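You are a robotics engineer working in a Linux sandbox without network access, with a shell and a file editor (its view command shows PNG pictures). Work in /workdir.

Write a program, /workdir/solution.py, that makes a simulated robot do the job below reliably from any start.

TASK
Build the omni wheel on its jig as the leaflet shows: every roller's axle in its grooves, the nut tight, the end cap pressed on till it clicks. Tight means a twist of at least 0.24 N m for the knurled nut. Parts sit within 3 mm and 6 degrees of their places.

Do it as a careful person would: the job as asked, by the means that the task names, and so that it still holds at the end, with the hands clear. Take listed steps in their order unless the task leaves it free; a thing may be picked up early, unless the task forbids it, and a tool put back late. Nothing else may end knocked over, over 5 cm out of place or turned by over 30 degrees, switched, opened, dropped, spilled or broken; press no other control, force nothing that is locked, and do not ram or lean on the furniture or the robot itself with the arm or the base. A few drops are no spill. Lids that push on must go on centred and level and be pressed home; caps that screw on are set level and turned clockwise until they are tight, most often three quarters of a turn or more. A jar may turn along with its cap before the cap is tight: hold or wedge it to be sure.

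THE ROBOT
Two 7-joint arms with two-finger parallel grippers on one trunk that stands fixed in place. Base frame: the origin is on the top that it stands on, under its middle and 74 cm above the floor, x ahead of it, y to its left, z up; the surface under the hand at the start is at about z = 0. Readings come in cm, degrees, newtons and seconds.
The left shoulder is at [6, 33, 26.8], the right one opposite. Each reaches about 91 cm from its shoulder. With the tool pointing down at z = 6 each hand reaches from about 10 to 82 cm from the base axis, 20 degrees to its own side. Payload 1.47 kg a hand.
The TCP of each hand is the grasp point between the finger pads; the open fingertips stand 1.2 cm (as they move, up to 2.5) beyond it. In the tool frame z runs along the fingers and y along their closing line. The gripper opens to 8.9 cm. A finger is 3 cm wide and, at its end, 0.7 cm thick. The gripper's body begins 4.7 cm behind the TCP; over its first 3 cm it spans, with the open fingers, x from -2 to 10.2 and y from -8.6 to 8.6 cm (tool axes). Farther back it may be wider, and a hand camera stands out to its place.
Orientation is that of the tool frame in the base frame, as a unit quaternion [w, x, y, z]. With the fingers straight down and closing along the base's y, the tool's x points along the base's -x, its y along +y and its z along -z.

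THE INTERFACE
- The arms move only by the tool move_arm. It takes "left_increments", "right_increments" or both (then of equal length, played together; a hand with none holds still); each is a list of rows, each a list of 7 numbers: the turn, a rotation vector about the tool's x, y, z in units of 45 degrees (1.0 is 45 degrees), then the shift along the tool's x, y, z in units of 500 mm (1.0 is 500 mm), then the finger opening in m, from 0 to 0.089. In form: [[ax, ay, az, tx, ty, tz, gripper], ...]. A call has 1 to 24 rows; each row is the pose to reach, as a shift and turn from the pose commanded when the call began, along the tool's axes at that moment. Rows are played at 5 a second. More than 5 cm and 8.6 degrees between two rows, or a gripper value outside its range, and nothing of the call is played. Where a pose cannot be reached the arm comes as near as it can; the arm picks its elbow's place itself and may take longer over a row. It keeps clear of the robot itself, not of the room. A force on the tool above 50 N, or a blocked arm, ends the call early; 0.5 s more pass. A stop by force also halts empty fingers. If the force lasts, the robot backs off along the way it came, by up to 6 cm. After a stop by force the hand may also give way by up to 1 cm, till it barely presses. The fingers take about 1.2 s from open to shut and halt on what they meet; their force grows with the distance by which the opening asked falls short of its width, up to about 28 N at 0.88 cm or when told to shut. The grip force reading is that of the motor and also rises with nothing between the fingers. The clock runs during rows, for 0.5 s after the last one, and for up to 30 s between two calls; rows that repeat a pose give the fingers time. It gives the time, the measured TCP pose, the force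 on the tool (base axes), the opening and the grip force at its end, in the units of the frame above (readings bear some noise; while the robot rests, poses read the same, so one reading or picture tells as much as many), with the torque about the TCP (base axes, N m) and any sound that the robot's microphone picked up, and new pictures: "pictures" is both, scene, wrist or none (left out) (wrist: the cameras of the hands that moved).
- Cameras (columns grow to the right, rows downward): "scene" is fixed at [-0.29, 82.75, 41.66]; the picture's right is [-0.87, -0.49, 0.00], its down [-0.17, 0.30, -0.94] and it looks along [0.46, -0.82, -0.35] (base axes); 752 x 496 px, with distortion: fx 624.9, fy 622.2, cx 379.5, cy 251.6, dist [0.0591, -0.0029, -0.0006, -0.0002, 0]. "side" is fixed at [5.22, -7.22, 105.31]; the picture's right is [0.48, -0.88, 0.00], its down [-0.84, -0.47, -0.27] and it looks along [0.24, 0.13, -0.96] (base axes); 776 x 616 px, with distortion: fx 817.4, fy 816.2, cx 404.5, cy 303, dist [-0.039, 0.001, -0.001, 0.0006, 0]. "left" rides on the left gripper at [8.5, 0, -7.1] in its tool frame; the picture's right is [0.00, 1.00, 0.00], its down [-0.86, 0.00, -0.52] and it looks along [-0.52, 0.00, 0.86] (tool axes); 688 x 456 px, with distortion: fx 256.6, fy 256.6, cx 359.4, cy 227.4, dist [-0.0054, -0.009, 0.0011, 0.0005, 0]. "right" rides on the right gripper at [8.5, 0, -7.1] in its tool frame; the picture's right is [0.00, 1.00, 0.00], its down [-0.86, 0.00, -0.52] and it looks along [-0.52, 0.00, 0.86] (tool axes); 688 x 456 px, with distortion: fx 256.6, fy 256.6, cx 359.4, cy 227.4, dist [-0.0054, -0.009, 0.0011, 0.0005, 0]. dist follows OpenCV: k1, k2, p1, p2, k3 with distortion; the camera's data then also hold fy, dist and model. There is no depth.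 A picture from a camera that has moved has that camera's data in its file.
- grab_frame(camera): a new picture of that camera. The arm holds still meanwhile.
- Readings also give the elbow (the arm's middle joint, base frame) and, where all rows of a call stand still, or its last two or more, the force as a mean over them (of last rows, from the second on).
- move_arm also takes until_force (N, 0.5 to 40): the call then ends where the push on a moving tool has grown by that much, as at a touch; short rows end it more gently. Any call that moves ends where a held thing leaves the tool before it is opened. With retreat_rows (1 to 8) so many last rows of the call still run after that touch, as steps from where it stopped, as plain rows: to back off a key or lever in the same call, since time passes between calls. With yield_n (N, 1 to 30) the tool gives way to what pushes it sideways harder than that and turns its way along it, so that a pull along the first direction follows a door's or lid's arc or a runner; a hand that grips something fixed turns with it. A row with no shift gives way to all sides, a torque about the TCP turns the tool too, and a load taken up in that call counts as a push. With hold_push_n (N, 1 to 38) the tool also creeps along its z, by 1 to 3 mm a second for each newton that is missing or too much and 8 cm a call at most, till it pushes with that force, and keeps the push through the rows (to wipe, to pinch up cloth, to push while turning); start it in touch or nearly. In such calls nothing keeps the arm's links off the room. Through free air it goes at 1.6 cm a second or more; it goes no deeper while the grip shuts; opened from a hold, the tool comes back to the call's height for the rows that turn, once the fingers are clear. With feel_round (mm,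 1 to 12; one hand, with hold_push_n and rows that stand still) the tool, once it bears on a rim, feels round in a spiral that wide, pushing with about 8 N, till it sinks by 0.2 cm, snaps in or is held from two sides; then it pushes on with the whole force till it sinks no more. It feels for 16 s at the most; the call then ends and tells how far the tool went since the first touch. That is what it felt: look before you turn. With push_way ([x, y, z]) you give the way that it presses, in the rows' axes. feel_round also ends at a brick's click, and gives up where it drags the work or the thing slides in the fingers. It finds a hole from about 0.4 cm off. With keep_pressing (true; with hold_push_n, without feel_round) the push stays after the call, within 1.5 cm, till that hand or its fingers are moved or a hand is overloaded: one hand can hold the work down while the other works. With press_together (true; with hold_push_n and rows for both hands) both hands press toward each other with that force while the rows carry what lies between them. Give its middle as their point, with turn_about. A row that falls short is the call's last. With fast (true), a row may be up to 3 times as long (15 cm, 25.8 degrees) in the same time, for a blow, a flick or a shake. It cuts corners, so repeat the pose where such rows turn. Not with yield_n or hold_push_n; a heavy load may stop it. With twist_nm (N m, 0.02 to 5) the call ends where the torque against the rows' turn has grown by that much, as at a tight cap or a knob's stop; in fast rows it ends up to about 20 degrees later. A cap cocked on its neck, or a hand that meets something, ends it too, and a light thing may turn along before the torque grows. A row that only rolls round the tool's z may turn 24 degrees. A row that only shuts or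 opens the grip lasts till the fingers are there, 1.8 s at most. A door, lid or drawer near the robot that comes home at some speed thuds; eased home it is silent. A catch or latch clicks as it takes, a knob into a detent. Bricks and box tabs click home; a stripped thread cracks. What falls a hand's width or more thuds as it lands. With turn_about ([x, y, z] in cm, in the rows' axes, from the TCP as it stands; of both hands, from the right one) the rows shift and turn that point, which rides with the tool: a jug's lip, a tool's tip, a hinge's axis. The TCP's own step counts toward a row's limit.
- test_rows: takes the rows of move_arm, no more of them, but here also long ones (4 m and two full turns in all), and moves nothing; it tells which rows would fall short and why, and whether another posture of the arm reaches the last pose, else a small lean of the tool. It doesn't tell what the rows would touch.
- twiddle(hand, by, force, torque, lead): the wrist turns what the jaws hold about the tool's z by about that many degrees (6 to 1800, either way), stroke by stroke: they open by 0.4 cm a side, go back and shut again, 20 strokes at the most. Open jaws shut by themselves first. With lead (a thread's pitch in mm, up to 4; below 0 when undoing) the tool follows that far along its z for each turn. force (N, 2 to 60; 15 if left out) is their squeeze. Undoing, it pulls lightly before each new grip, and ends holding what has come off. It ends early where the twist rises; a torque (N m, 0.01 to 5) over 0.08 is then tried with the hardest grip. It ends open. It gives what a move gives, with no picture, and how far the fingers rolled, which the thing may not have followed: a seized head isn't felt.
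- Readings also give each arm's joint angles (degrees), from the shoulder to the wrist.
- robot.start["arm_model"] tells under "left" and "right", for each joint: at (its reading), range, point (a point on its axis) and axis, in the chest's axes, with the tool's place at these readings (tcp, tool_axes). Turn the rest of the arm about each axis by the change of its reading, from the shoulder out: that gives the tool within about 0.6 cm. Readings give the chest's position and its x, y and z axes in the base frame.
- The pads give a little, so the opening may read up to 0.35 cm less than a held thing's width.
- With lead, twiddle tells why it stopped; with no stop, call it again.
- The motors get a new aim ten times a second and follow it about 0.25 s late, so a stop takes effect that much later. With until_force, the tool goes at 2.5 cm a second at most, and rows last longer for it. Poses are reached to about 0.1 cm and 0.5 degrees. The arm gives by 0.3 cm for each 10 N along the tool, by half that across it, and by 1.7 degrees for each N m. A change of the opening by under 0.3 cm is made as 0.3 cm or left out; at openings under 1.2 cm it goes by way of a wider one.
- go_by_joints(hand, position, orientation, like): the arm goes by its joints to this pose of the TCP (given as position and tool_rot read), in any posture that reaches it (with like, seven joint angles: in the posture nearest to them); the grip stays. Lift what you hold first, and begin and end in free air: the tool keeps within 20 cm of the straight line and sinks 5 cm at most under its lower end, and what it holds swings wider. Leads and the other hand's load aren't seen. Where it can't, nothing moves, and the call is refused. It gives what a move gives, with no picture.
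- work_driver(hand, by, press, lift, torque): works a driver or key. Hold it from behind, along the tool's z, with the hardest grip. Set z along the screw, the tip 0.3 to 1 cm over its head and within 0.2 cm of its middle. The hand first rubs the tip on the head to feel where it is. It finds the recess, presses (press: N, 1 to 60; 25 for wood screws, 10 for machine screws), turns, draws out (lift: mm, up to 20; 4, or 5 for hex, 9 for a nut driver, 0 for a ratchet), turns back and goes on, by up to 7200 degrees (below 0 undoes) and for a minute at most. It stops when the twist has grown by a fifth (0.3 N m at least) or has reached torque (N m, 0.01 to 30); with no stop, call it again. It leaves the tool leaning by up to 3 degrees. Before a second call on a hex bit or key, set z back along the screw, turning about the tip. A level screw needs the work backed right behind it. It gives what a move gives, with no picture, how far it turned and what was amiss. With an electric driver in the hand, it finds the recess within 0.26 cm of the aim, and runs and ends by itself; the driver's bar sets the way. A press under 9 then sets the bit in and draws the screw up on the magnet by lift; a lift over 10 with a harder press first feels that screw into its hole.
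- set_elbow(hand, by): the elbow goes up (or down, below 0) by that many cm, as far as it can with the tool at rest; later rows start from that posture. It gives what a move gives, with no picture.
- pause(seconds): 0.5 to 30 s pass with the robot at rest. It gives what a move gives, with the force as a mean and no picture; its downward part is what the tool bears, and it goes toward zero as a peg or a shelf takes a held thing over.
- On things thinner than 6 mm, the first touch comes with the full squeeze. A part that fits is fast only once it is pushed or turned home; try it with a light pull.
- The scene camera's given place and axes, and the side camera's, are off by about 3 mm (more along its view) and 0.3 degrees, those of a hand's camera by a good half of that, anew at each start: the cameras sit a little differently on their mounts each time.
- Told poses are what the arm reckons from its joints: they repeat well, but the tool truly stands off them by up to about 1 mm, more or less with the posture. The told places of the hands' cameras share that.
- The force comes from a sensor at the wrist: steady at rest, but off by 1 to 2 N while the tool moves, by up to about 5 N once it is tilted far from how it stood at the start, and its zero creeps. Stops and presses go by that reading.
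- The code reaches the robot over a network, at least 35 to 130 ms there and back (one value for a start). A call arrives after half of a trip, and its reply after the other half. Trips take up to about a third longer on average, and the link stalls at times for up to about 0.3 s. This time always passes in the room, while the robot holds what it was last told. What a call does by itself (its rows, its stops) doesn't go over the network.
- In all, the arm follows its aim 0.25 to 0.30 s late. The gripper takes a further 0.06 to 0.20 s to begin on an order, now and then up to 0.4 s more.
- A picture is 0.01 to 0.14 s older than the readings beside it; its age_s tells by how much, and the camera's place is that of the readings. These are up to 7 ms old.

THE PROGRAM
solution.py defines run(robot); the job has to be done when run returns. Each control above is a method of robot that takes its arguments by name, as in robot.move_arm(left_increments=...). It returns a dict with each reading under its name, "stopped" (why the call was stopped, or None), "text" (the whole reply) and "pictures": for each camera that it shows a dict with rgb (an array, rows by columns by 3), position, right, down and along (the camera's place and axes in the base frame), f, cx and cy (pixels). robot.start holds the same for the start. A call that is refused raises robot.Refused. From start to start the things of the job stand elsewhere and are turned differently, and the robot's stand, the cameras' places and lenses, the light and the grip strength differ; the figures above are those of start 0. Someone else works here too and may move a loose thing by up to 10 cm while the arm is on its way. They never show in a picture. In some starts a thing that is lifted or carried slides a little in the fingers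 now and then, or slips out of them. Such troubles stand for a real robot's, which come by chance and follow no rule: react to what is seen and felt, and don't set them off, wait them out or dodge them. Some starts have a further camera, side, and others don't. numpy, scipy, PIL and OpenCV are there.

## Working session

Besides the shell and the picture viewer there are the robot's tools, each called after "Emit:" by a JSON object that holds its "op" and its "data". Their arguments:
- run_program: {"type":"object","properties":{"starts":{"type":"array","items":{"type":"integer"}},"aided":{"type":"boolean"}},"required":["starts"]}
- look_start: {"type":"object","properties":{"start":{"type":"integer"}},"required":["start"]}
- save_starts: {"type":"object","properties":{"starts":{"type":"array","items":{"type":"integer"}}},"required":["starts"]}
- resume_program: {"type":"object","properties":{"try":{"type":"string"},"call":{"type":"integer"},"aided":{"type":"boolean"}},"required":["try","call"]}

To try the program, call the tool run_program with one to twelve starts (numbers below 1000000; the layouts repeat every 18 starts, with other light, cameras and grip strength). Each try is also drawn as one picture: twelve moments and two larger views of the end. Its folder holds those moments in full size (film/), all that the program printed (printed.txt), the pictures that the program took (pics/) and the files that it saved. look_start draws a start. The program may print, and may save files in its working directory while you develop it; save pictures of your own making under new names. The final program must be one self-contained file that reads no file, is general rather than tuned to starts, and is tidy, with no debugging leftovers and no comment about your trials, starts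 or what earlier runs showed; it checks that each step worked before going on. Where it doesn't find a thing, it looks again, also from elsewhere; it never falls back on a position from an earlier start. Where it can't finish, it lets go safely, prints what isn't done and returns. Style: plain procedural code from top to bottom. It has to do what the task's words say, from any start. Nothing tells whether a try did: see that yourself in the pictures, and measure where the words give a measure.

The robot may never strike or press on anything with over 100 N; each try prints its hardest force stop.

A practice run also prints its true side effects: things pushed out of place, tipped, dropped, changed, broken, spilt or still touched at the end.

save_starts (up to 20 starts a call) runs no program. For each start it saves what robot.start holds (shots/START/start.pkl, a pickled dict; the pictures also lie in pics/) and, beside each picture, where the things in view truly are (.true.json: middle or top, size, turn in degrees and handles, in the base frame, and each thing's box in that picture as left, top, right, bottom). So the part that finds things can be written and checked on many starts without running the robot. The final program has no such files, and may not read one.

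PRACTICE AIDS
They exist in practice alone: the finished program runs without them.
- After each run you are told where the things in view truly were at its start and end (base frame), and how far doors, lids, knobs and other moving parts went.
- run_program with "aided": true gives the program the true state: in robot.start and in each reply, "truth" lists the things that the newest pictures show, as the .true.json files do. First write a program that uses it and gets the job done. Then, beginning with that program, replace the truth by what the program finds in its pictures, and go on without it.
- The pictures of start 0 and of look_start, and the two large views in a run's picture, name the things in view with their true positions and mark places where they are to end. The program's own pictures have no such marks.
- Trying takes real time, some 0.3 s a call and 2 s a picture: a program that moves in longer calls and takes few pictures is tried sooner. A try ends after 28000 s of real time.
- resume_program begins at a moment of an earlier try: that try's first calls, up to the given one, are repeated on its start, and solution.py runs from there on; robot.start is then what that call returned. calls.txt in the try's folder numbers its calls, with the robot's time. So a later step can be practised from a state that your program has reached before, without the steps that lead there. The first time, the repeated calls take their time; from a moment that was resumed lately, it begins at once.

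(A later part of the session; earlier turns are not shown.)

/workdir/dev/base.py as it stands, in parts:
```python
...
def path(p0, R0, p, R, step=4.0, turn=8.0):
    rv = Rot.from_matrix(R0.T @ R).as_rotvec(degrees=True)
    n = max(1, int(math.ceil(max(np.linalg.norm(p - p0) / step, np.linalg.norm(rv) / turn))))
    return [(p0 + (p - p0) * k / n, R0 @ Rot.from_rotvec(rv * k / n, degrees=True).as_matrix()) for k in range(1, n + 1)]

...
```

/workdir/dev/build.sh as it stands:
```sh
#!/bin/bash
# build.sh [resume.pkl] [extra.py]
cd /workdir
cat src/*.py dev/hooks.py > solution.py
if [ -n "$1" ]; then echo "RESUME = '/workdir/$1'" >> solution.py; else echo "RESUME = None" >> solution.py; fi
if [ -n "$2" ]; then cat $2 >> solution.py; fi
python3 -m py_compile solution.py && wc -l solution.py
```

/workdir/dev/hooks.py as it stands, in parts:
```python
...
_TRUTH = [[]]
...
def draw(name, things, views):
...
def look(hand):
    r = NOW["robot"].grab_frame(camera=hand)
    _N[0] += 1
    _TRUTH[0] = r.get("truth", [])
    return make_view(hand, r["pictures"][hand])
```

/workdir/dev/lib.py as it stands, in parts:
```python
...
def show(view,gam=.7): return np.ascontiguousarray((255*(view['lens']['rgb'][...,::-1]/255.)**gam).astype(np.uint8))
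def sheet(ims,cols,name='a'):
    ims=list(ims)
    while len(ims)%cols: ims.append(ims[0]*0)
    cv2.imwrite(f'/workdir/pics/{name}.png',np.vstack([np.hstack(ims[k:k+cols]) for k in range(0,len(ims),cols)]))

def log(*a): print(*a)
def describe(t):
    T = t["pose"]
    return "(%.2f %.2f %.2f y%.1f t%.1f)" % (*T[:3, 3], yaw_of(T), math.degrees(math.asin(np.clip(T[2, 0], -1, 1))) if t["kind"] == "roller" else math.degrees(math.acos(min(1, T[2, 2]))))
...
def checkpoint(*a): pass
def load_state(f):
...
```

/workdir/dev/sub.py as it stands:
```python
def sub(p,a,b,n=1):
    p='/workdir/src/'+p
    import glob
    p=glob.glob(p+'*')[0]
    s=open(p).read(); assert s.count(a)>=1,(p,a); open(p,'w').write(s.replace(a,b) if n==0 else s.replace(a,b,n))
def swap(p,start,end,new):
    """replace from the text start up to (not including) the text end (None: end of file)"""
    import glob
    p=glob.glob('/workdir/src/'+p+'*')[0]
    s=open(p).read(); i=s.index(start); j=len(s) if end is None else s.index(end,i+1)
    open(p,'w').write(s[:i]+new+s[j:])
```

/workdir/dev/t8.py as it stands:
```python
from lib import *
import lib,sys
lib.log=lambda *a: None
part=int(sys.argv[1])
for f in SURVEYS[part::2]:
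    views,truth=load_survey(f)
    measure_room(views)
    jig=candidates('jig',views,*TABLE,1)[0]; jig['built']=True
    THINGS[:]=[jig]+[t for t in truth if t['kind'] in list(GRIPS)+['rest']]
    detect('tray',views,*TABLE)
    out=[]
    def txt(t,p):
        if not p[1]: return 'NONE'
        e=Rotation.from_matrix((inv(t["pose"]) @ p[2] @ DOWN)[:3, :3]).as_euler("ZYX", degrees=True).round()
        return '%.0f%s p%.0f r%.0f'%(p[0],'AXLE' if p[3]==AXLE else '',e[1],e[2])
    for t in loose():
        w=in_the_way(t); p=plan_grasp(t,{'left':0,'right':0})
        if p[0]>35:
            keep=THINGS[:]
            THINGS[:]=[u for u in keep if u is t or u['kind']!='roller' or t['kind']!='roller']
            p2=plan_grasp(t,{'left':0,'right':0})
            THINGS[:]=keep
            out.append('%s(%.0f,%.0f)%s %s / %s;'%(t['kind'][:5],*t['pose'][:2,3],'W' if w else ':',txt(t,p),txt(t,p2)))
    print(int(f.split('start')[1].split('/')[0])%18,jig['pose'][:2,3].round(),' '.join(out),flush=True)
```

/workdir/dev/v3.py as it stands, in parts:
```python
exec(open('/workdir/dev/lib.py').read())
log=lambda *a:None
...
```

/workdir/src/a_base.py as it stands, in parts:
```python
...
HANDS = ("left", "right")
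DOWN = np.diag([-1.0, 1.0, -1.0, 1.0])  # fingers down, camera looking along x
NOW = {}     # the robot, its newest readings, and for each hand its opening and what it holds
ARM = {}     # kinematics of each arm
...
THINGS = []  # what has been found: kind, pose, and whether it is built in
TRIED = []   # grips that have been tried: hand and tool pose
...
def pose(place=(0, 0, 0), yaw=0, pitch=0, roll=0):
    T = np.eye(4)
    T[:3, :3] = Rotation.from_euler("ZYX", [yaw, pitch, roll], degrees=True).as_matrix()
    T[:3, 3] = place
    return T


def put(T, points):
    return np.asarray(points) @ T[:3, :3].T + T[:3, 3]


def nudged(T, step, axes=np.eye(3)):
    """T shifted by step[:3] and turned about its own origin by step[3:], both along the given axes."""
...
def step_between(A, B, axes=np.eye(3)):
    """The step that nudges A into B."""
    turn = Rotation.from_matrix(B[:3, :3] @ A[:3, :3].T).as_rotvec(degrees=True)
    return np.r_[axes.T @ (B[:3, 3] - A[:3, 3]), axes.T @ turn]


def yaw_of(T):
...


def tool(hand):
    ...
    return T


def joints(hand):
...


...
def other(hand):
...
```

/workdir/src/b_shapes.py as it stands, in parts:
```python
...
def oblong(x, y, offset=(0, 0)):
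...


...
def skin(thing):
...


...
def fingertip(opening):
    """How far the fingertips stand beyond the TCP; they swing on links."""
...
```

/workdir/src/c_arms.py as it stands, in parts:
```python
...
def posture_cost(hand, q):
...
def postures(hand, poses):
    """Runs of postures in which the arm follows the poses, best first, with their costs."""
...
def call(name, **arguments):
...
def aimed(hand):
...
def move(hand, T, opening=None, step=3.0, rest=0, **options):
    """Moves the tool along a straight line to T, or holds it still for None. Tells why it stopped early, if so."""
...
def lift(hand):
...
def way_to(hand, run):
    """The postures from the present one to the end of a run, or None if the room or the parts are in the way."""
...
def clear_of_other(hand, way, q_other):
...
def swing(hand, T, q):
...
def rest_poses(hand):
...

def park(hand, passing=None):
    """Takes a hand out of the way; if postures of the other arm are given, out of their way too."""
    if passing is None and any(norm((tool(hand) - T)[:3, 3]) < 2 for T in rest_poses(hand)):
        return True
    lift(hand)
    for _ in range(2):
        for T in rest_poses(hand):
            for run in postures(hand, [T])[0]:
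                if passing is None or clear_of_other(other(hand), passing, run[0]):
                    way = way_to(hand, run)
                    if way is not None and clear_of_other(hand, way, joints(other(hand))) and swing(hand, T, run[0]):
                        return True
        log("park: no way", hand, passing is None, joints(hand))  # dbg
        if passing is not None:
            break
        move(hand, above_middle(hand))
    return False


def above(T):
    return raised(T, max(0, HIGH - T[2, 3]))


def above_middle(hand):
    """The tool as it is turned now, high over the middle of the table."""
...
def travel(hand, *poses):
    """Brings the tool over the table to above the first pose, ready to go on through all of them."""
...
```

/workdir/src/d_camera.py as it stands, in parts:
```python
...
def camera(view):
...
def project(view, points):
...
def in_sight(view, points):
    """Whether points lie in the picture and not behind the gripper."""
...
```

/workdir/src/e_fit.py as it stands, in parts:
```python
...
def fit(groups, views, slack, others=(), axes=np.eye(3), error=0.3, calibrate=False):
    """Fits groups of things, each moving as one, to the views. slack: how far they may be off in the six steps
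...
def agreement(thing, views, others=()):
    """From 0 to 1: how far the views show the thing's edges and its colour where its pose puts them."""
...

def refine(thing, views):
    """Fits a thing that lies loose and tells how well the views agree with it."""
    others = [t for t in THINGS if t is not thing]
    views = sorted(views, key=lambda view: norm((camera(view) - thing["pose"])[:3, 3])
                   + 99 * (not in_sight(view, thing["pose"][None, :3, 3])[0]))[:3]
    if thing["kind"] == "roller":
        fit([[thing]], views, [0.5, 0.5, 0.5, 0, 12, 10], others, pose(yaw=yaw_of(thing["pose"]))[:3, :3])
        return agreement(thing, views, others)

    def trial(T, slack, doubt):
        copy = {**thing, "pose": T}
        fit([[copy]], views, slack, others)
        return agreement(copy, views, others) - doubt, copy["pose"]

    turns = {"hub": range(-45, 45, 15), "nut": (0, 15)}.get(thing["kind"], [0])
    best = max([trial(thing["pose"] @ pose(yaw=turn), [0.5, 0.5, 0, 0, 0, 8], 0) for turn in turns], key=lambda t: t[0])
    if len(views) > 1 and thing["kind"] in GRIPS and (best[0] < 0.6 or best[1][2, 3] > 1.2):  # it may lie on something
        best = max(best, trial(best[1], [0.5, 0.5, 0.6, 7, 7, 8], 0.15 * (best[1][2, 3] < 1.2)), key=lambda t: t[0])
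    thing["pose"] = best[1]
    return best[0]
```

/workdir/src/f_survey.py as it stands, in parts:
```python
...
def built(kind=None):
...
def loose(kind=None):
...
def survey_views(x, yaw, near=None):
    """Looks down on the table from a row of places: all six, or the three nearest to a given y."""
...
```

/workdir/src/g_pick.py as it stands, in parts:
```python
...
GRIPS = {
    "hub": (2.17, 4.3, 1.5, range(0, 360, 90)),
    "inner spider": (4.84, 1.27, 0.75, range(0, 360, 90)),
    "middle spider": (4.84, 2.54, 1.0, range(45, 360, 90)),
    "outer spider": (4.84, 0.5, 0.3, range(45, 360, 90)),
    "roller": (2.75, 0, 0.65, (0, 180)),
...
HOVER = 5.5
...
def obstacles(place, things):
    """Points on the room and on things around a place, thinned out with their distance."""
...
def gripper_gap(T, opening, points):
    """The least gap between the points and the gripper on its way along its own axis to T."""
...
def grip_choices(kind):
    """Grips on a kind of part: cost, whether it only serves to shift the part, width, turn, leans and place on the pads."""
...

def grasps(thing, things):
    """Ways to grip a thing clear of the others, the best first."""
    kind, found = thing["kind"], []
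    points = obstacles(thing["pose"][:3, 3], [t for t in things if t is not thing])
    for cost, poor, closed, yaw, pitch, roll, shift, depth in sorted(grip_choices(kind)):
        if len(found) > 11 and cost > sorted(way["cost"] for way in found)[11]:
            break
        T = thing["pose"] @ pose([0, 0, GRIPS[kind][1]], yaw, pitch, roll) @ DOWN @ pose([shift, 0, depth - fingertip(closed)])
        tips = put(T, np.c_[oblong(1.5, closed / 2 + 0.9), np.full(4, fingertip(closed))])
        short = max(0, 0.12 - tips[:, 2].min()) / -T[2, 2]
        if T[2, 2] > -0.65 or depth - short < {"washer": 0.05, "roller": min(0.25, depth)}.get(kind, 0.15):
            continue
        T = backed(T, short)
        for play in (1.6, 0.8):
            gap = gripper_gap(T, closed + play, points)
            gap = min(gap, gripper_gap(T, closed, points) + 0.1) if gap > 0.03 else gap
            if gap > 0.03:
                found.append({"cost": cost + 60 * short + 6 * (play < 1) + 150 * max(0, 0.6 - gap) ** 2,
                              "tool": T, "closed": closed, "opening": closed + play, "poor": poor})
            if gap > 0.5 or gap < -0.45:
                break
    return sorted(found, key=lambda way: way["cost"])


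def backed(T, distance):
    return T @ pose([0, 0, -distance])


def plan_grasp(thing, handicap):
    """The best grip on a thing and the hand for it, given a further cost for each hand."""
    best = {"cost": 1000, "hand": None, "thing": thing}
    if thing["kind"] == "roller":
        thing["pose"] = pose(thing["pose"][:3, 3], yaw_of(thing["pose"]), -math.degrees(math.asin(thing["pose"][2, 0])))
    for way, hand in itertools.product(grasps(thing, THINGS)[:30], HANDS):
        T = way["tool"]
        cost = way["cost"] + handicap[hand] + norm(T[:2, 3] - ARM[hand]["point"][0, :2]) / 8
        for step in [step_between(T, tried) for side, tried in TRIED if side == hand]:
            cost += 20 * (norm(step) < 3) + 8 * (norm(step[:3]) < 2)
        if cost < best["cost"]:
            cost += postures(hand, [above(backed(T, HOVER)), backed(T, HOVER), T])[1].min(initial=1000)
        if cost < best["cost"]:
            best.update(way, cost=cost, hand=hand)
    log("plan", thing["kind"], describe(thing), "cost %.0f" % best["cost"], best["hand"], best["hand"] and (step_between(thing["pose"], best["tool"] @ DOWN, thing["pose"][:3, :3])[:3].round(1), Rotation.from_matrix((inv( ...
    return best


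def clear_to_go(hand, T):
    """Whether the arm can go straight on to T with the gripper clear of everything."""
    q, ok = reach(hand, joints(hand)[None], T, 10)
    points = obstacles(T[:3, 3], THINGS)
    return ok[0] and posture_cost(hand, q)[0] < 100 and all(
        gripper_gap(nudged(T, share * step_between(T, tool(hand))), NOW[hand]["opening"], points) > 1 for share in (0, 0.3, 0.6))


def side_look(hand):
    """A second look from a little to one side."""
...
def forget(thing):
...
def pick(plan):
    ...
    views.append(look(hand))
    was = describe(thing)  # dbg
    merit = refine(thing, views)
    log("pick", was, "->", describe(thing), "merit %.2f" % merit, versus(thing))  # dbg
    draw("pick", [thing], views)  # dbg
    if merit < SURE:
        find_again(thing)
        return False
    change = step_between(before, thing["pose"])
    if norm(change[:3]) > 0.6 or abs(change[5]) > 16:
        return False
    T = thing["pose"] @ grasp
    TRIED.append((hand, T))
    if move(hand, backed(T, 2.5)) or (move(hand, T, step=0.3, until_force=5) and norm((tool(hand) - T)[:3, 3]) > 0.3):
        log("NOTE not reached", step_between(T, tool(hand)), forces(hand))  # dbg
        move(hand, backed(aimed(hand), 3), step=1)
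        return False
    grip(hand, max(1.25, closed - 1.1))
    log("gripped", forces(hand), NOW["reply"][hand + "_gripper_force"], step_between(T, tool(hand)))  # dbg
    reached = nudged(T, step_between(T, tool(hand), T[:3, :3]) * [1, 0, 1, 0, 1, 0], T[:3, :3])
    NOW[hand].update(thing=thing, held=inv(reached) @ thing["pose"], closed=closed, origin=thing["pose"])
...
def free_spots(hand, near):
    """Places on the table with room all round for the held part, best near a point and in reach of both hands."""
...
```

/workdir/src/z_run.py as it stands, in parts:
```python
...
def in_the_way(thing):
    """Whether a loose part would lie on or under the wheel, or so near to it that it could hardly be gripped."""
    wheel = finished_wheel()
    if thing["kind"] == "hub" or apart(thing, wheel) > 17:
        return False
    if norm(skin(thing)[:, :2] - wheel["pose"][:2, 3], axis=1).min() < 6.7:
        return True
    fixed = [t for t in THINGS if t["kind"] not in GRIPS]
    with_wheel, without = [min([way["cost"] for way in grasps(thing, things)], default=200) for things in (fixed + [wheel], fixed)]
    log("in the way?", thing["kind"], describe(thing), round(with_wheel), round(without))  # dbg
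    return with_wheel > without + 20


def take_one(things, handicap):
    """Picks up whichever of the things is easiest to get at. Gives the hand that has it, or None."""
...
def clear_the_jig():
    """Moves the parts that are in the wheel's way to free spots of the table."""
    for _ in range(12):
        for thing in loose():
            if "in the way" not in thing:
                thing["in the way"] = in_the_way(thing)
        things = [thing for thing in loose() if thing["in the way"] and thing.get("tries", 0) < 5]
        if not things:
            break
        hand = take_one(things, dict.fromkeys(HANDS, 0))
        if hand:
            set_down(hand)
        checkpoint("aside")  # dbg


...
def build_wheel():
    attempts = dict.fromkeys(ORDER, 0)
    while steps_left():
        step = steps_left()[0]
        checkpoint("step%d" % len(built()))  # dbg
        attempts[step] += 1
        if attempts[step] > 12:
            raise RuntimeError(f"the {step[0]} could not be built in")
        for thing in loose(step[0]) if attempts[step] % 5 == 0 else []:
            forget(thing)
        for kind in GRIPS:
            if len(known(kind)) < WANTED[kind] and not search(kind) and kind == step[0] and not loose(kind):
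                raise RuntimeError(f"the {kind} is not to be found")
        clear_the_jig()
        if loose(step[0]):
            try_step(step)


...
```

View /workdir/pics/a.png

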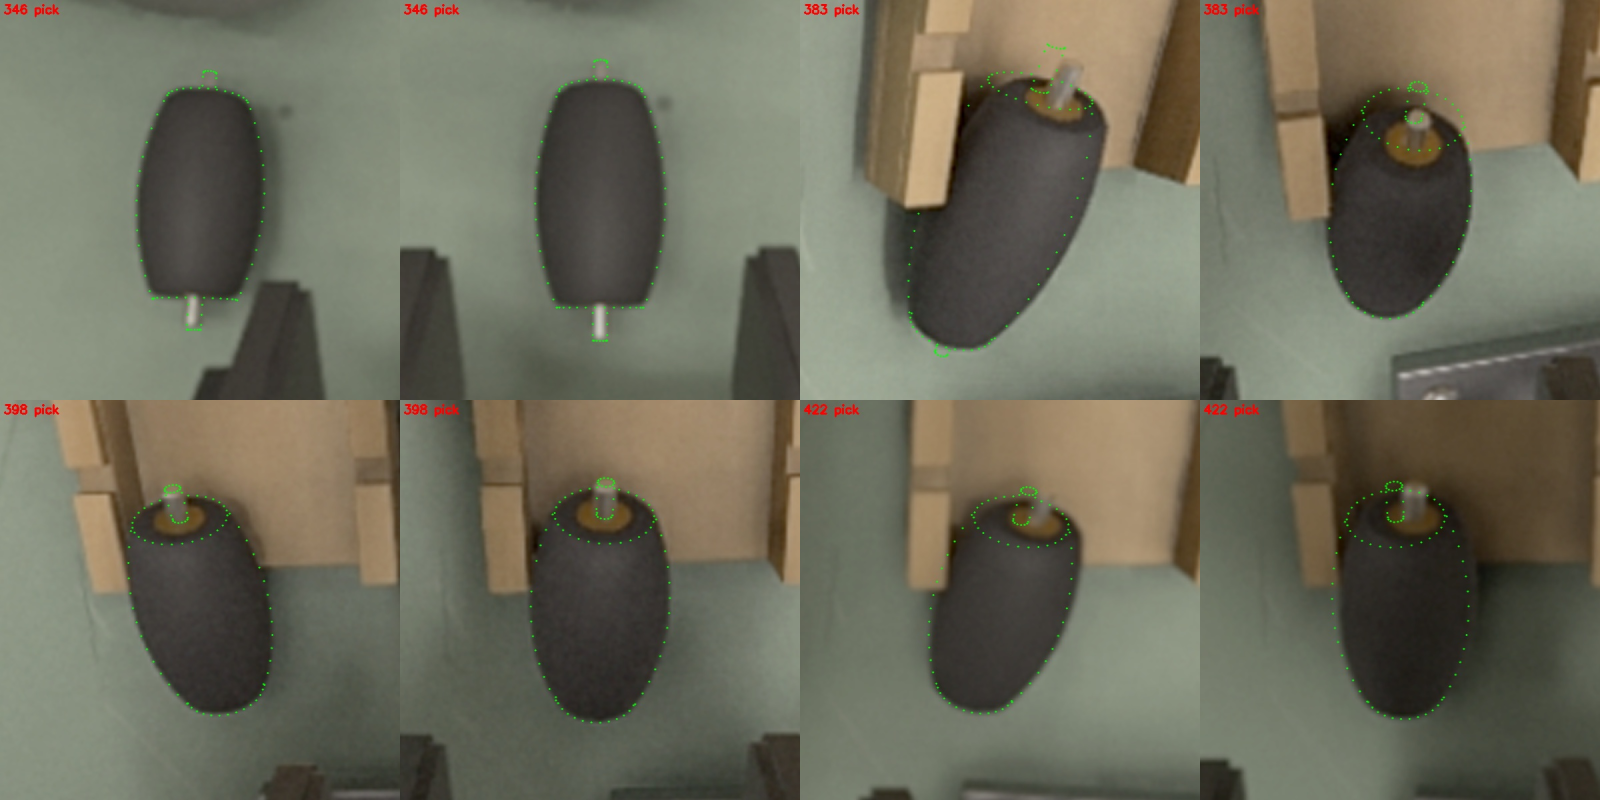

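```bash
cd /workdir && cat > /tmp/e.py <<'E'
import sys; sys.path.insert(0,'/workdir/dev')
from sub import *
swap('c_','def park(','def above(','''def swing_to(hand, T, passing=None):
    """Goes by the joints to T in the best posture with a clear way there that also clears the other arm's postures."""
    for run in postures(hand, [T])[0]:
        if passing is None or clear_of_other(other(hand), passing, run[0]):
            way = way_to(hand, run)
            if way is not None and clear_of_other(hand, way, joints(other(hand))) and swing(hand, T, run[0]):
                return True
    return False


def park(hand, passing=None):
    """Takes a hand out of the way; if postures of the other arm are given, out of their way too."""
    if passing is None and any(norm((tool(hand) - T)[:3, 3]) < 2 for T in rest_poses(hand)):
        return True
    lift(hand)
    for attempt in range(3 if passing is None else 1):
        log("park: no way", hand, attempt, joints(hand)) if attempt else None  # dbg
        if attempt == 2:
            move(hand, above_middle(hand))
        if attempt > 0:
            swing_to(hand, aimed(hand))
        if any(swing_to(hand, T, passing) for T in rest_poses(hand)):
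            return True
    return False


''')
swap('e_','def refine(',None,'''def refine(thing, views):
    """Fits a thing that lies loose and tells how well the views agree with it."""
    kind, start, others = thing["kind"], thing["pose"], [t for t in THINGS if t is not thing]
    views = sorted(views, key=lambda view: norm((camera(view) - start)[:3, 3]) + 99 * (not in_sight(view, start[None, :3, 3])[0]))[:3]

    def trial(T, slack, doubt=0):
        copy = {**thing, "pose": T}
        fit([[copy]], views, slack, others, pose(yaw=yaw_of(T))[:3, :3])
        sunk = max(0, -0.25 - skin(copy)[:, 2].min())
        return agreement(copy, views, others) - doubt - sunk, copy["pose"]

    def best_of(trials):
        return max(trials, key=lambda option: option[0])

    if kind == "roller":
        slack = [0.5, 0.5, 0.5, 0, 12, 10]
        best = trial(start, slack)
        if best[0] < 0.65:
            place = [*best[1][:2, 3], max(1.75, best[1][2, 3])]
            best = best_of([best] + [trial(pose(place, yaw_of(best[1]), pitch), slack) for pitch in (0, -20, 20)])
    else:
        turns = {"hub": range(-45, 45, 15), "nut": (0, 15)}.get(kind, [0])
        best = best_of(trial(start @ pose(yaw=turn), [0.5, 0.5, 0, 0, 0, 8]) for turn in turns)
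        if len(views) > 1 and kind in GRIPS and (best[0] < 0.6 or start[2, 3] > 1.2):  # it may lie on something
            best = best_of([best, trial(best[1], [0.5, 0.5, 0.6, 7, 7, 8], 0.15 * (start[2, 3] < 1.2))])
    thing["pose"] = best[1]
    return best[0]


''')
swap('g_','def grasps(','def backed','''def grasps(thing, choice, points):
    """The tool pose for a choice of grip, with each opening at which the fingers get there clear of the points."""
    kind, (cost, poor, closed, yaw, pitch, roll, shift, depth) = thing["kind"], choice
    T = thing["pose"] @ pose([0, 0, GRIPS[kind][1]], yaw, pitch, roll) @ DOWN @ pose([shift, 0, depth - fingertip(closed)])
    tips = put(T, np.c_[oblong(1.5, closed / 2 + 0.9), np.full(4, fingertip(closed))])
    short = max(0, 0.12 - tips[:, 2].min()) / -T[2, 2]
    if T[2, 2] > -0.65 or depth - short < {"washer": 0.05, "roller": min(0.25, depth)}.get(kind, 0.15):
        return
    T = backed(T, short)
    for play in (1.6, 0.8):
        gap = gripper_gap(T, closed + play, points)
        gap = min(gap, gripper_gap(T, closed, points) + 0.1) if gap > 0.03 else gap
        if gap > 0.03:
            yield {"cost": cost + 60 * short + 6 * (play < 1) + 150 * max(0, 0.6 - gap) ** 2,
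                   "tool": T, "closed": closed, "opening": closed + play, "poor": poor}
        if gap > 0.5 or gap < -0.45:
            break


''')
swap('g_','def plan_grasp(','    log("plan"','''def plan_grasp(thing, things, handicap):
    """The best grip on a thing that lies among others and the hand for it, given a further cost for each hand."""
    best, place = {"cost": 400, "hand": None, "thing": thing}, thing["pose"][:3, 3]
    if thing["kind"] == "roller":
        thing["pose"] = pose(place, yaw_of(thing["pose"]), -math.degrees(math.asin(thing["pose"][2, 0])))
    handicap = {hand: handicap.get(hand, 0) + norm(place[:2] - ARM[hand]["point"][0, :2]) / 8 for hand in HANDS}
    points = obstacles(place, [t for t in things if t is not thing])
    for choice in sorted(grip_choices(thing["kind"])):
        if choice[0] + min(handicap.values()) > best["cost"]:
            break
        for way, hand in itertools.product(grasps(thing, choice, points), HANDS):
            T, cost = way["tool"], way["cost"] + handicap[hand]
            for step in [step_between(T, tried) for side, tried in TRIED if side == hand]:
                cost += 20 * (norm(step) < 3) + 8 * (norm(step[:3]) < 2)
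            if cost < best["cost"]:
                cost += postures(hand, [above(backed(T, HOVER)), backed(T, HOVER), T])[1].min(initial=1000)
            if cost < best["cost"]:
                best.update(way, cost=cost, hand=hand)
''')
sub('g_','''    return ok[0] and posture_cost(hand, q)[0] < 100 and all(
''','''    return ok[0] and posture_cost(hand, q)[0] < 100 and clear_of_other(hand, q, joints(other(hand))) and all(
''')
sub('g_','''    change = step_between(before, thing["pose"])
    if norm(change[:3]) > 0.6 or abs(change[5]) > 16:
        return False
    T = thing["pose"] @ grasp
''','''    T, change = thing["pose"] @ grasp, step_between(before, thing["pose"])
    gap = gripper_gap(T, plan["opening"], obstacles(T[:3, 3], [t for t in THINGS if t is not thing]))
    if norm(change[:3]) > 0.6 or norm(change[3:5]) > 8 or abs(change[5]) > 16 or gap < -0.05:
        log("NOTE plan anew", change, round(gap, 2))  # dbg
        return False
''')
sub('z_','''    with_wheel, without = [min([way["cost"] for way in grasps(thing, things)], default=200) for things in (fixed + [wheel], fixed)]
''','''    with_wheel, without = [plan_grasp(thing, things, {})["cost"] for things in (fixed + [wheel], fixed)]
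''')
sub('z_','plan_grasp(thing, handicap)','plan_grasp(thing, THINGS, handicap)')
sub('z_','take_one(things, dict.fromkeys(HANDS, 0))','take_one(things, {})')
sub('z_','''        checkpoint("step%d" % len(built()))  # dbg
''','''        checkpoint("step%d" % len(built()))  # dbg
''')
E
python3 /tmp/e.py && dev/build.sh && sed -i 's/plan_grasp(t,{.left.:0,.right.:0})/plan_grasp(t,THINGS,{})/g' dev/t8.py && python3 - <<'E'
import sys; sys.path.insert(0,'/workdir/dev')
from lib import *
load_state('023_start53/c419.pkl')
t0=time.time()
for t in loose('roller'): plan_grasp(t,THINGS,{})
print(time.time()-t0)
for f in ('d383_pick','d398_pick','d422_pick'):
    v,th,tr=load_state('023_start48/'+f+'.pkl'); t=[x for x in THINGS if x['kind']=='roller' and not x.get('built') and x['pose'][1,3]>14][0]
    t['pose']=pose([23.37,16.16,1.06],87.4,-8.5)
    print(refine(t,v),describe(t),[(u['centre'],u['yaw'],u['tilt']) for u in tr if u['name']=='roller' and u['centre'][1]>14])
E
```

```text
1657 solution.py
plan roller (14.01 24.66 1.23 y88.3 t-3.1) cost 83 left (array([-1. , -0. ,  1.7]), array([  0., -30.,  -0.]), 4.35, 'POOR')
10.514747142791748
0.671084581756402 (23.45 16.12 1.71 y85.9 t20.8) [([23.4, 16.2, 1.7], 177.0, 21)]
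0.7365230035265771 (23.39 16.08 1.61 y86.2 t20.4) [([23.4, 16.2, 1.7], 177.0, 21)]
0.6785293085009093 (23.80 16.04 1.58 y81.0 t19.9) [([23.8, 16.1, 1.7], 173.0, 21)]
```

```bash
cd /workdir && ls runs/023_start46/c*.pkl | head -2; ls runs/023_start48/c*.pkl | head -1; ls runs/023_start43/c*.pkl | head -1; cat > /tmp/x.py <<'E'
def build_wheel():
    rng=np.random.default_rng(int(abs(THINGS[3]["pose"][0,3])*1000))
    for kind in ["cap","nut","washer","hub"]:
        for _ in range(4):
            hand=take_one(loose(kind),{}) if loose(kind) else None
            if hand: break
        if not hand: continue
        thing=NOW[hand]["thing"]
        spot=free_spots(hand,[30,-22])[0]
        T=nudged(aimed(hand),[*(spot[:2]-aimed(hand)[:2,3]),0])
        travel(hand,T)
        a=rng.uniform(0,6.28)
        move(hand,nudged(aimed(hand),[5*math.cos(a),5*math.sin(a),0,0,0,20]),opening=NOW[hand]["closed"]+0.3,step=1.2)
        NOW[hand]["thing"]=None; forget(thing); move(hand,None,8.9)
        call("pause",seconds=3)
    views=survey_views(31,0)
    draw("dropped",[],views)
    truth={}
    for v in (1,):
        pass
    seen=[]
    for hand,y in (("left",21),("right",-5),("right",-30)):
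        travel(hand,pose([31,y,29],0,26)@DOWN); look(hand); seen+=_TRUTH[0]
    for name in ("end cap","knurled nut","clamp washer","drive hub"):
        us=[u for u in seen if u["name"]==name]
        if not us: print(name,"not seen"); continue
        u=us[0]; print(name,u["centre"],u["yaw"],u["tilt"],u["size"])
        hand="left" if u["centre"][1]>0 else "right"
        T=pose([*u["centre"][:2],9],0)@DOWN
        if travel(hand,T) and not move(hand,T):
            draw(name.split()[1],[],[look(hand)]+side_look(hand))
    raise RuntimeError("done")
E
dev/build.sh runs/023_start46/c051.pkl /tmp/x.py
```

```text
runs/023_start46/c047.pkl
runs/023_start46/c068.pkl
runs/023_start48/c047.pkl
runs/023_start43/c047.pkl
1689 solution.py
```

```bash
cd /workdir && dev/build.sh runs/023_start46/c047.pkl /tmp/x.py
```

```text
1689 solution.py
```

Emit:
{"op": "resume_program", "data": {"try": "023_start46", "call": 47, "aided": true}}

```text
start 46: the program ran to its end; ended at 285 s after 103 calls; force stops 0; side effects: none; picture: runs/024_start46/film.png
truly, at the start (base frame, cm): drive hub middle [9.1, 11.0, 4.5], turned 2.0 degrees; inner spider middle [16.3, -8.3, 0.8], turned -73.0 degrees; middle spider middle [38.3, -6.1, 1.5], turned -109.0 degrees; outer spider middle [28.7, -29.1, 0.5], turned -147.0 degrees; clamp washer middle [44.2, 27.1, 1.2], turned -90.0 degrees; roller middle [23.2, 30.2, 2.0], turned -89.0 degrees; roller middle [17.3, 3.5, 1.4], turned -78.0 degrees; roller middle [42.8, 9.6, 1.4], turned -102.0 degrees; roller middle [23.3, 16.4, 2.0], turned -89.0 degrees; roller middle [29.3, 10.0, 2.2], turned -105.0 degrees; roller middle [34.5, 28.1, 2.0], turned -86.0 degrees; roller middle [34.9, 23.5, 2.0], turned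 -86.0 degrees; roller middle [35.2, 18.9, 2.0], turned -86.0 degrees; knurled nut middle [14.1, 17.8, 0.7], turned 16.0 degrees; end cap middle [36.4, 11.8, 0.8], turned 70.0 degrees; roller holder middle [34.7, 25.8, 1.1], turned -86.0 degrees
truly, at the end (base frame, cm): drive hub middle [35.3, -12.9, 3.1], turned -21.0 degrees; inner spider middle [16.3, -8.3, 0.8], turned -73.0 degrees; middle spider middle [38.6, -5.6, 1.5], turned -108.0 degrees; outer spider middle [28.7, -29.1, 0.5], turned -147.0 degrees; clamp washer middle [41.5, -19.2, 1.8], turned -84.0 degrees; roller middle [23.2, 30.2, 2.0], turned -89.0 degrees; roller middle [17.3, 3.5, 1.4], turned -78.0 degrees; roller middle [42.8, 9.6, 1.4], turned -102.0 degrees; roller middle [23.3, 16.4, 2.0], turned -89.0 degrees; roller middle [29.3, 10.0, 2.2], turned -105.0 degrees; roller middle [34.5, 28.1, 2.0], turned -86.0 degrees; roller middle [34.9, 23.5, 2.0], turned -86.0 degrees; roller middle [35.2, 18.9, 2.0], turned -86.0 degrees; knurled nut middle [37.1, -28.5, 0.7], turned -3.0 degrees; end cap middle [29.7, -20.0, 0.8], turned 77.0 degrees; roller holder middle [34.7, 25.8, 1.1], turned -86.0 degrees
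end cap [29.7, -20.0, 0.8] 77.0 0 [2.2, 2.2, 1.6]
knurled nut [37.1, -28.5, 0.7] -3.0 0 [3.4, 3.4, 1.4]
clamp washer [41.5, -19.2, 1.8] -84.0 90 [3.8, 3.8, 0.4]
drive hub [35.3, -12.9, 3.1] -21.0 79 [4.7, 4.7, 9.1]
Stopped: done
Not built in: hub, inner spider, roller, roller, roller, roller, middle spider, roller, roller, roller, roller, outer spider, washer, nut, cap
```

```bash
cd /workdir && dev/build.sh runs/023_start48/c047.pkl /tmp/x.py
```

```text
1689 solution.py
```

Emit:
{"op": "resume_program", "data": {"try": "023_start48", "call": 47, "aided": true}}

```text
start 48: the program ran to its end; ended at 266 s after 94 calls; force stops 0; side effects: none; picture: runs/025_start48/film.png
truly, at the start (base frame, cm): drive hub middle [40.7, 8.3, 4.5], turned -174.0 degrees; inner spider middle [20.0, -20.6, 0.8], turned -17.0 degrees; middle spider middle [40.3, -9.8, 1.5], turned -91.0 degrees; outer spider middle [44.0, -31.6, 0.5], turned 163.0 degrees; clamp washer middle [44.3, 28.6, 1.2], turned -77.0 degrees; roller middle [24.5, 32.9, 2.0], turned -90.0 degrees; roller middle [24.5, 28.3, 2.0], turned -90.0 degrees; roller middle [9.6, 2.7, 1.4], turned 101.0 degrees; roller middle [23.4, 16.2, 1.7], turned 177.0 degrees; roller middle [33.5, 33.6, 2.0], turned -94.0 degrees; roller middle [31.6, 13.2, 1.4], turned -44.0 degrees; roller middle [19.9, 7.9, 1.4], turned 4.0 degrees; roller middle [26.3, -5.0, 1.4], turned 10.0 degrees; knurled nut middle [12.5, 10.6, 0.7], turned -125.0 degrees; end cap middle [40.1, 0.4, 0.8], turned 145.0 degrees; leaflet middle [58.4, 5.5, 13.3], turned -90.0 degrees
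truly, at the end (base frame, cm): drive hub middle [32.0, -22.0, 4.5], turned -168.0 degrees; inner spider middle [19.9, -20.6, 0.8], turned -17.0 degrees; middle spider middle [40.3, -9.8, 1.5], turned -91.0 degrees; outer spider middle [44.0, -31.6, 0.5], turned 163.0 degrees; clamp washer middle [38.9, -24.4, 0.2], turned 140.0 degrees; roller middle [24.5, 32.9, 2.0], turned -90.0 degrees; roller middle [24.5, 28.3, 2.0], turned -90.0 degrees; roller middle [9.7, 2.7, 1.4], turned 101.0 degrees; roller middle [23.4, 16.2, 1.7], turned 177.0 degrees; roller middle [33.5, 33.6, 2.0], turned -94.0 degrees; roller middle [31.6, 13.2, 1.4], turned -44.0 degrees; roller middle [19.9, 7.9, 1.4], turned 4.0 degrees; roller middle [26.3, -5.0, 1.4], turned 10.0 degrees; knurled nut middle [40.9, -28.1, 1.2], turned 66.0 degrees; end cap middle [-1.3, 22.5, 1.1], turned 116.0 degrees; roller holder middle [33.1, 26.7, 1.1], turned -94.0 degrees
end cap [-1.3, 22.5, 1.1] 116.0 90 [2.2, 2.2, 1.6]
knurled nut [40.9, -28.1, 1.2] 66.0 162 [3.4, 3.4, 1.4]
clamp washer [38.9, -24.4, 0.2] 140.0 0 [3.8, 3.8, 0.4]
drive hub [32.0, -22.0, 4.5] -168.0 0 [4.7, 4.7, 9.1]
Stopped: done
Not built in: hub, inner spider, roller, roller, roller, roller, middle spider, roller, roller, roller, roller, outer spider, washer, nut, cap
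```

```bash
cd /workdir && dev/build.sh runs/023_start43/c047.pkl /tmp/x.py
```

```text
1689 solution.py
```

Emit:
{"op": "resume_program", "data": {"try": "023_start43", "call": 47, "aided": true}}

```text
start 43: the program ran to its end; ended at 294 s after 100 calls; force stops 0; side effects: none; picture: runs/026_start43/film.png
truly, at the start (base frame, cm): drive hub middle [39.7, 2.9, 4.5], turned 81.0 degrees; inner spider middle [18.3, -5.5, 0.8], turned -17.0 degrees; middle spider middle [40.0, -11.9, 1.5], turned -88.0 degrees; outer spider middle [47.0, -28.8, 0.5], turned -63.0 degrees; clamp washer middle [42.8, 26.4, 1.2], turned -101.0 degrees; roller middle [6.8, 15.8, 1.4], turned 111.0 degrees; roller middle [24.9, 29.8, 2.0], turned -91.0 degrees; roller middle [24.8, 25.2, 2.0], turned -91.0 degrees; roller middle [25.1, 12.8, 1.4], turned -91.0 degrees; roller middle [41.1, 13.1, 1.4], turned 82.0 degrees; roller middle [32.5, 12.8, 1.4], turned -101.0 degrees; roller middle [22.3, 10.6, 1.7], turned -93.0 degrees; roller middle [15.0, 6.0, 1.4], turned -158.0 degrees; knurled nut middle [42.2, 34.9, 0.7], turned -63.0 degrees; end cap middle [44.7, -2.6, 0.8], turned -95.0 degrees; washer rest middle [42.8, 26.4, 0.9], turned -101.0 degrees
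truly, at the end (base frame, cm): drive hub middle [32.4, -11.1, 1.5], turned 127.0 degrees; inner spider middle [18.3, -5.5, 0.8], turned -17.0 degrees; middle spider middle [40.2, -11.8, 1.5], turned -88.0 degrees; outer spider middle [47.3, -28.8, 0.5], turned -65.0 degrees; clamp washer middle [43.6, -27.1, 0.2], turned 71.0 degrees; roller middle [6.8, 15.8, 1.4], turned 111.0 degrees; roller middle [24.9, 29.8, 2.0], turned -91.0 degrees; roller middle [24.8, 25.2, 2.0], turned -91.0 degrees; roller middle [25.1, 12.8, 1.4], turned -91.0 degrees; roller middle [41.1, 13.1, 1.4], turned 82.0 degrees; roller middle [32.5, 12.8, 1.4], turned -101.0 degrees; roller middle [22.3, 10.6, 1.7], turned -93.0 degrees; roller middle [15.0, 6.0, 1.4], turned -158.0 degrees; knurled nut middle [27.1, -15.9, 0.7], turned 37.0 degrees; end cap middle [37.7, -27.9, 0.8], turned -4.0 degrees; roller holder middle [34.5, 26.0, 1.1], turned -90.0 degrees
end cap [37.7, -27.9, 0.8] -4.0 0 [2.2, 2.2, 1.6]
knurled nut [27.1, -15.9, 0.7] 37.0 0 [3.4, 3.4, 1.4]
clamp washer [43.6, -27.1, 0.2] 71.0 0 [3.8, 3.8, 0.4]
drive hub [32.4, -11.1, 1.5] 127.0 102 [4.7, 4.7, 9.1]
Stopped: done
Not built in: hub, inner spider, roller, roller, roller, roller, middle spider, roller, roller, roller, roller, outer spider, washer, nut, cap
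```

```bash
cd /workdir && ls runs/02[456]_*/d*.pkl | grep -v pick | tr '\n' ' '; python3 - <<'E'
import sys; sys.path.insert(0,'/workdir/dev')
from lib import *
ims=[]
for f in sorted(glob.glob('/workdir/runs/02[456]_*/d*.pkl')):
    if 'pick' in f or 'dropped' in f: continue
    v,th,tr=load_state(f)
    name=f.split('_')[-1][:-4]
    u=[u for u in tr if u['name'].endswith(name)]
    if not u: continue
    if u[0]['tilt']==0 and name!='cap': continue
    for view in v:
        p=project(view,np.array(u[0]['centre'],float)[None])[0]; r=90 if name=='hub' else 45
        im=cv2.getRectSubPix(show(view),(2*r,2*r),tuple(map(float,p)))
        im=cv2.resize(im,(300,300),interpolation=cv2.INTER_CUBIC); cv2.putText(im,f[14:17]+name+str(u[0]['tilt']),(5,20),0,.6,(0,0,255),2); ims.append(im)
sheet(ims,5)
E
```

```text
runs/024_start46/d117_dropped.pkl runs/024_start46/d130_cap.pkl runs/024_start46/d136_nut.pkl runs/024_start46/d142_washer.pkl runs/024_start46/d148_hub.pkl runs/025_start48/d114_dropped.pkl runs/025_start48/d127_nut.pkl runs/025_start48/d133_washer.pkl runs/025_start48/d139_hub.pkl runs/026_start43/d114_dropped.pkl runs/026_start43/d127_cap.pkl runs/026_start43/d133_nut.pkl runs/026_start43/d139_washer.pkl runs/026_start43/d145_hub.pkl 
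```

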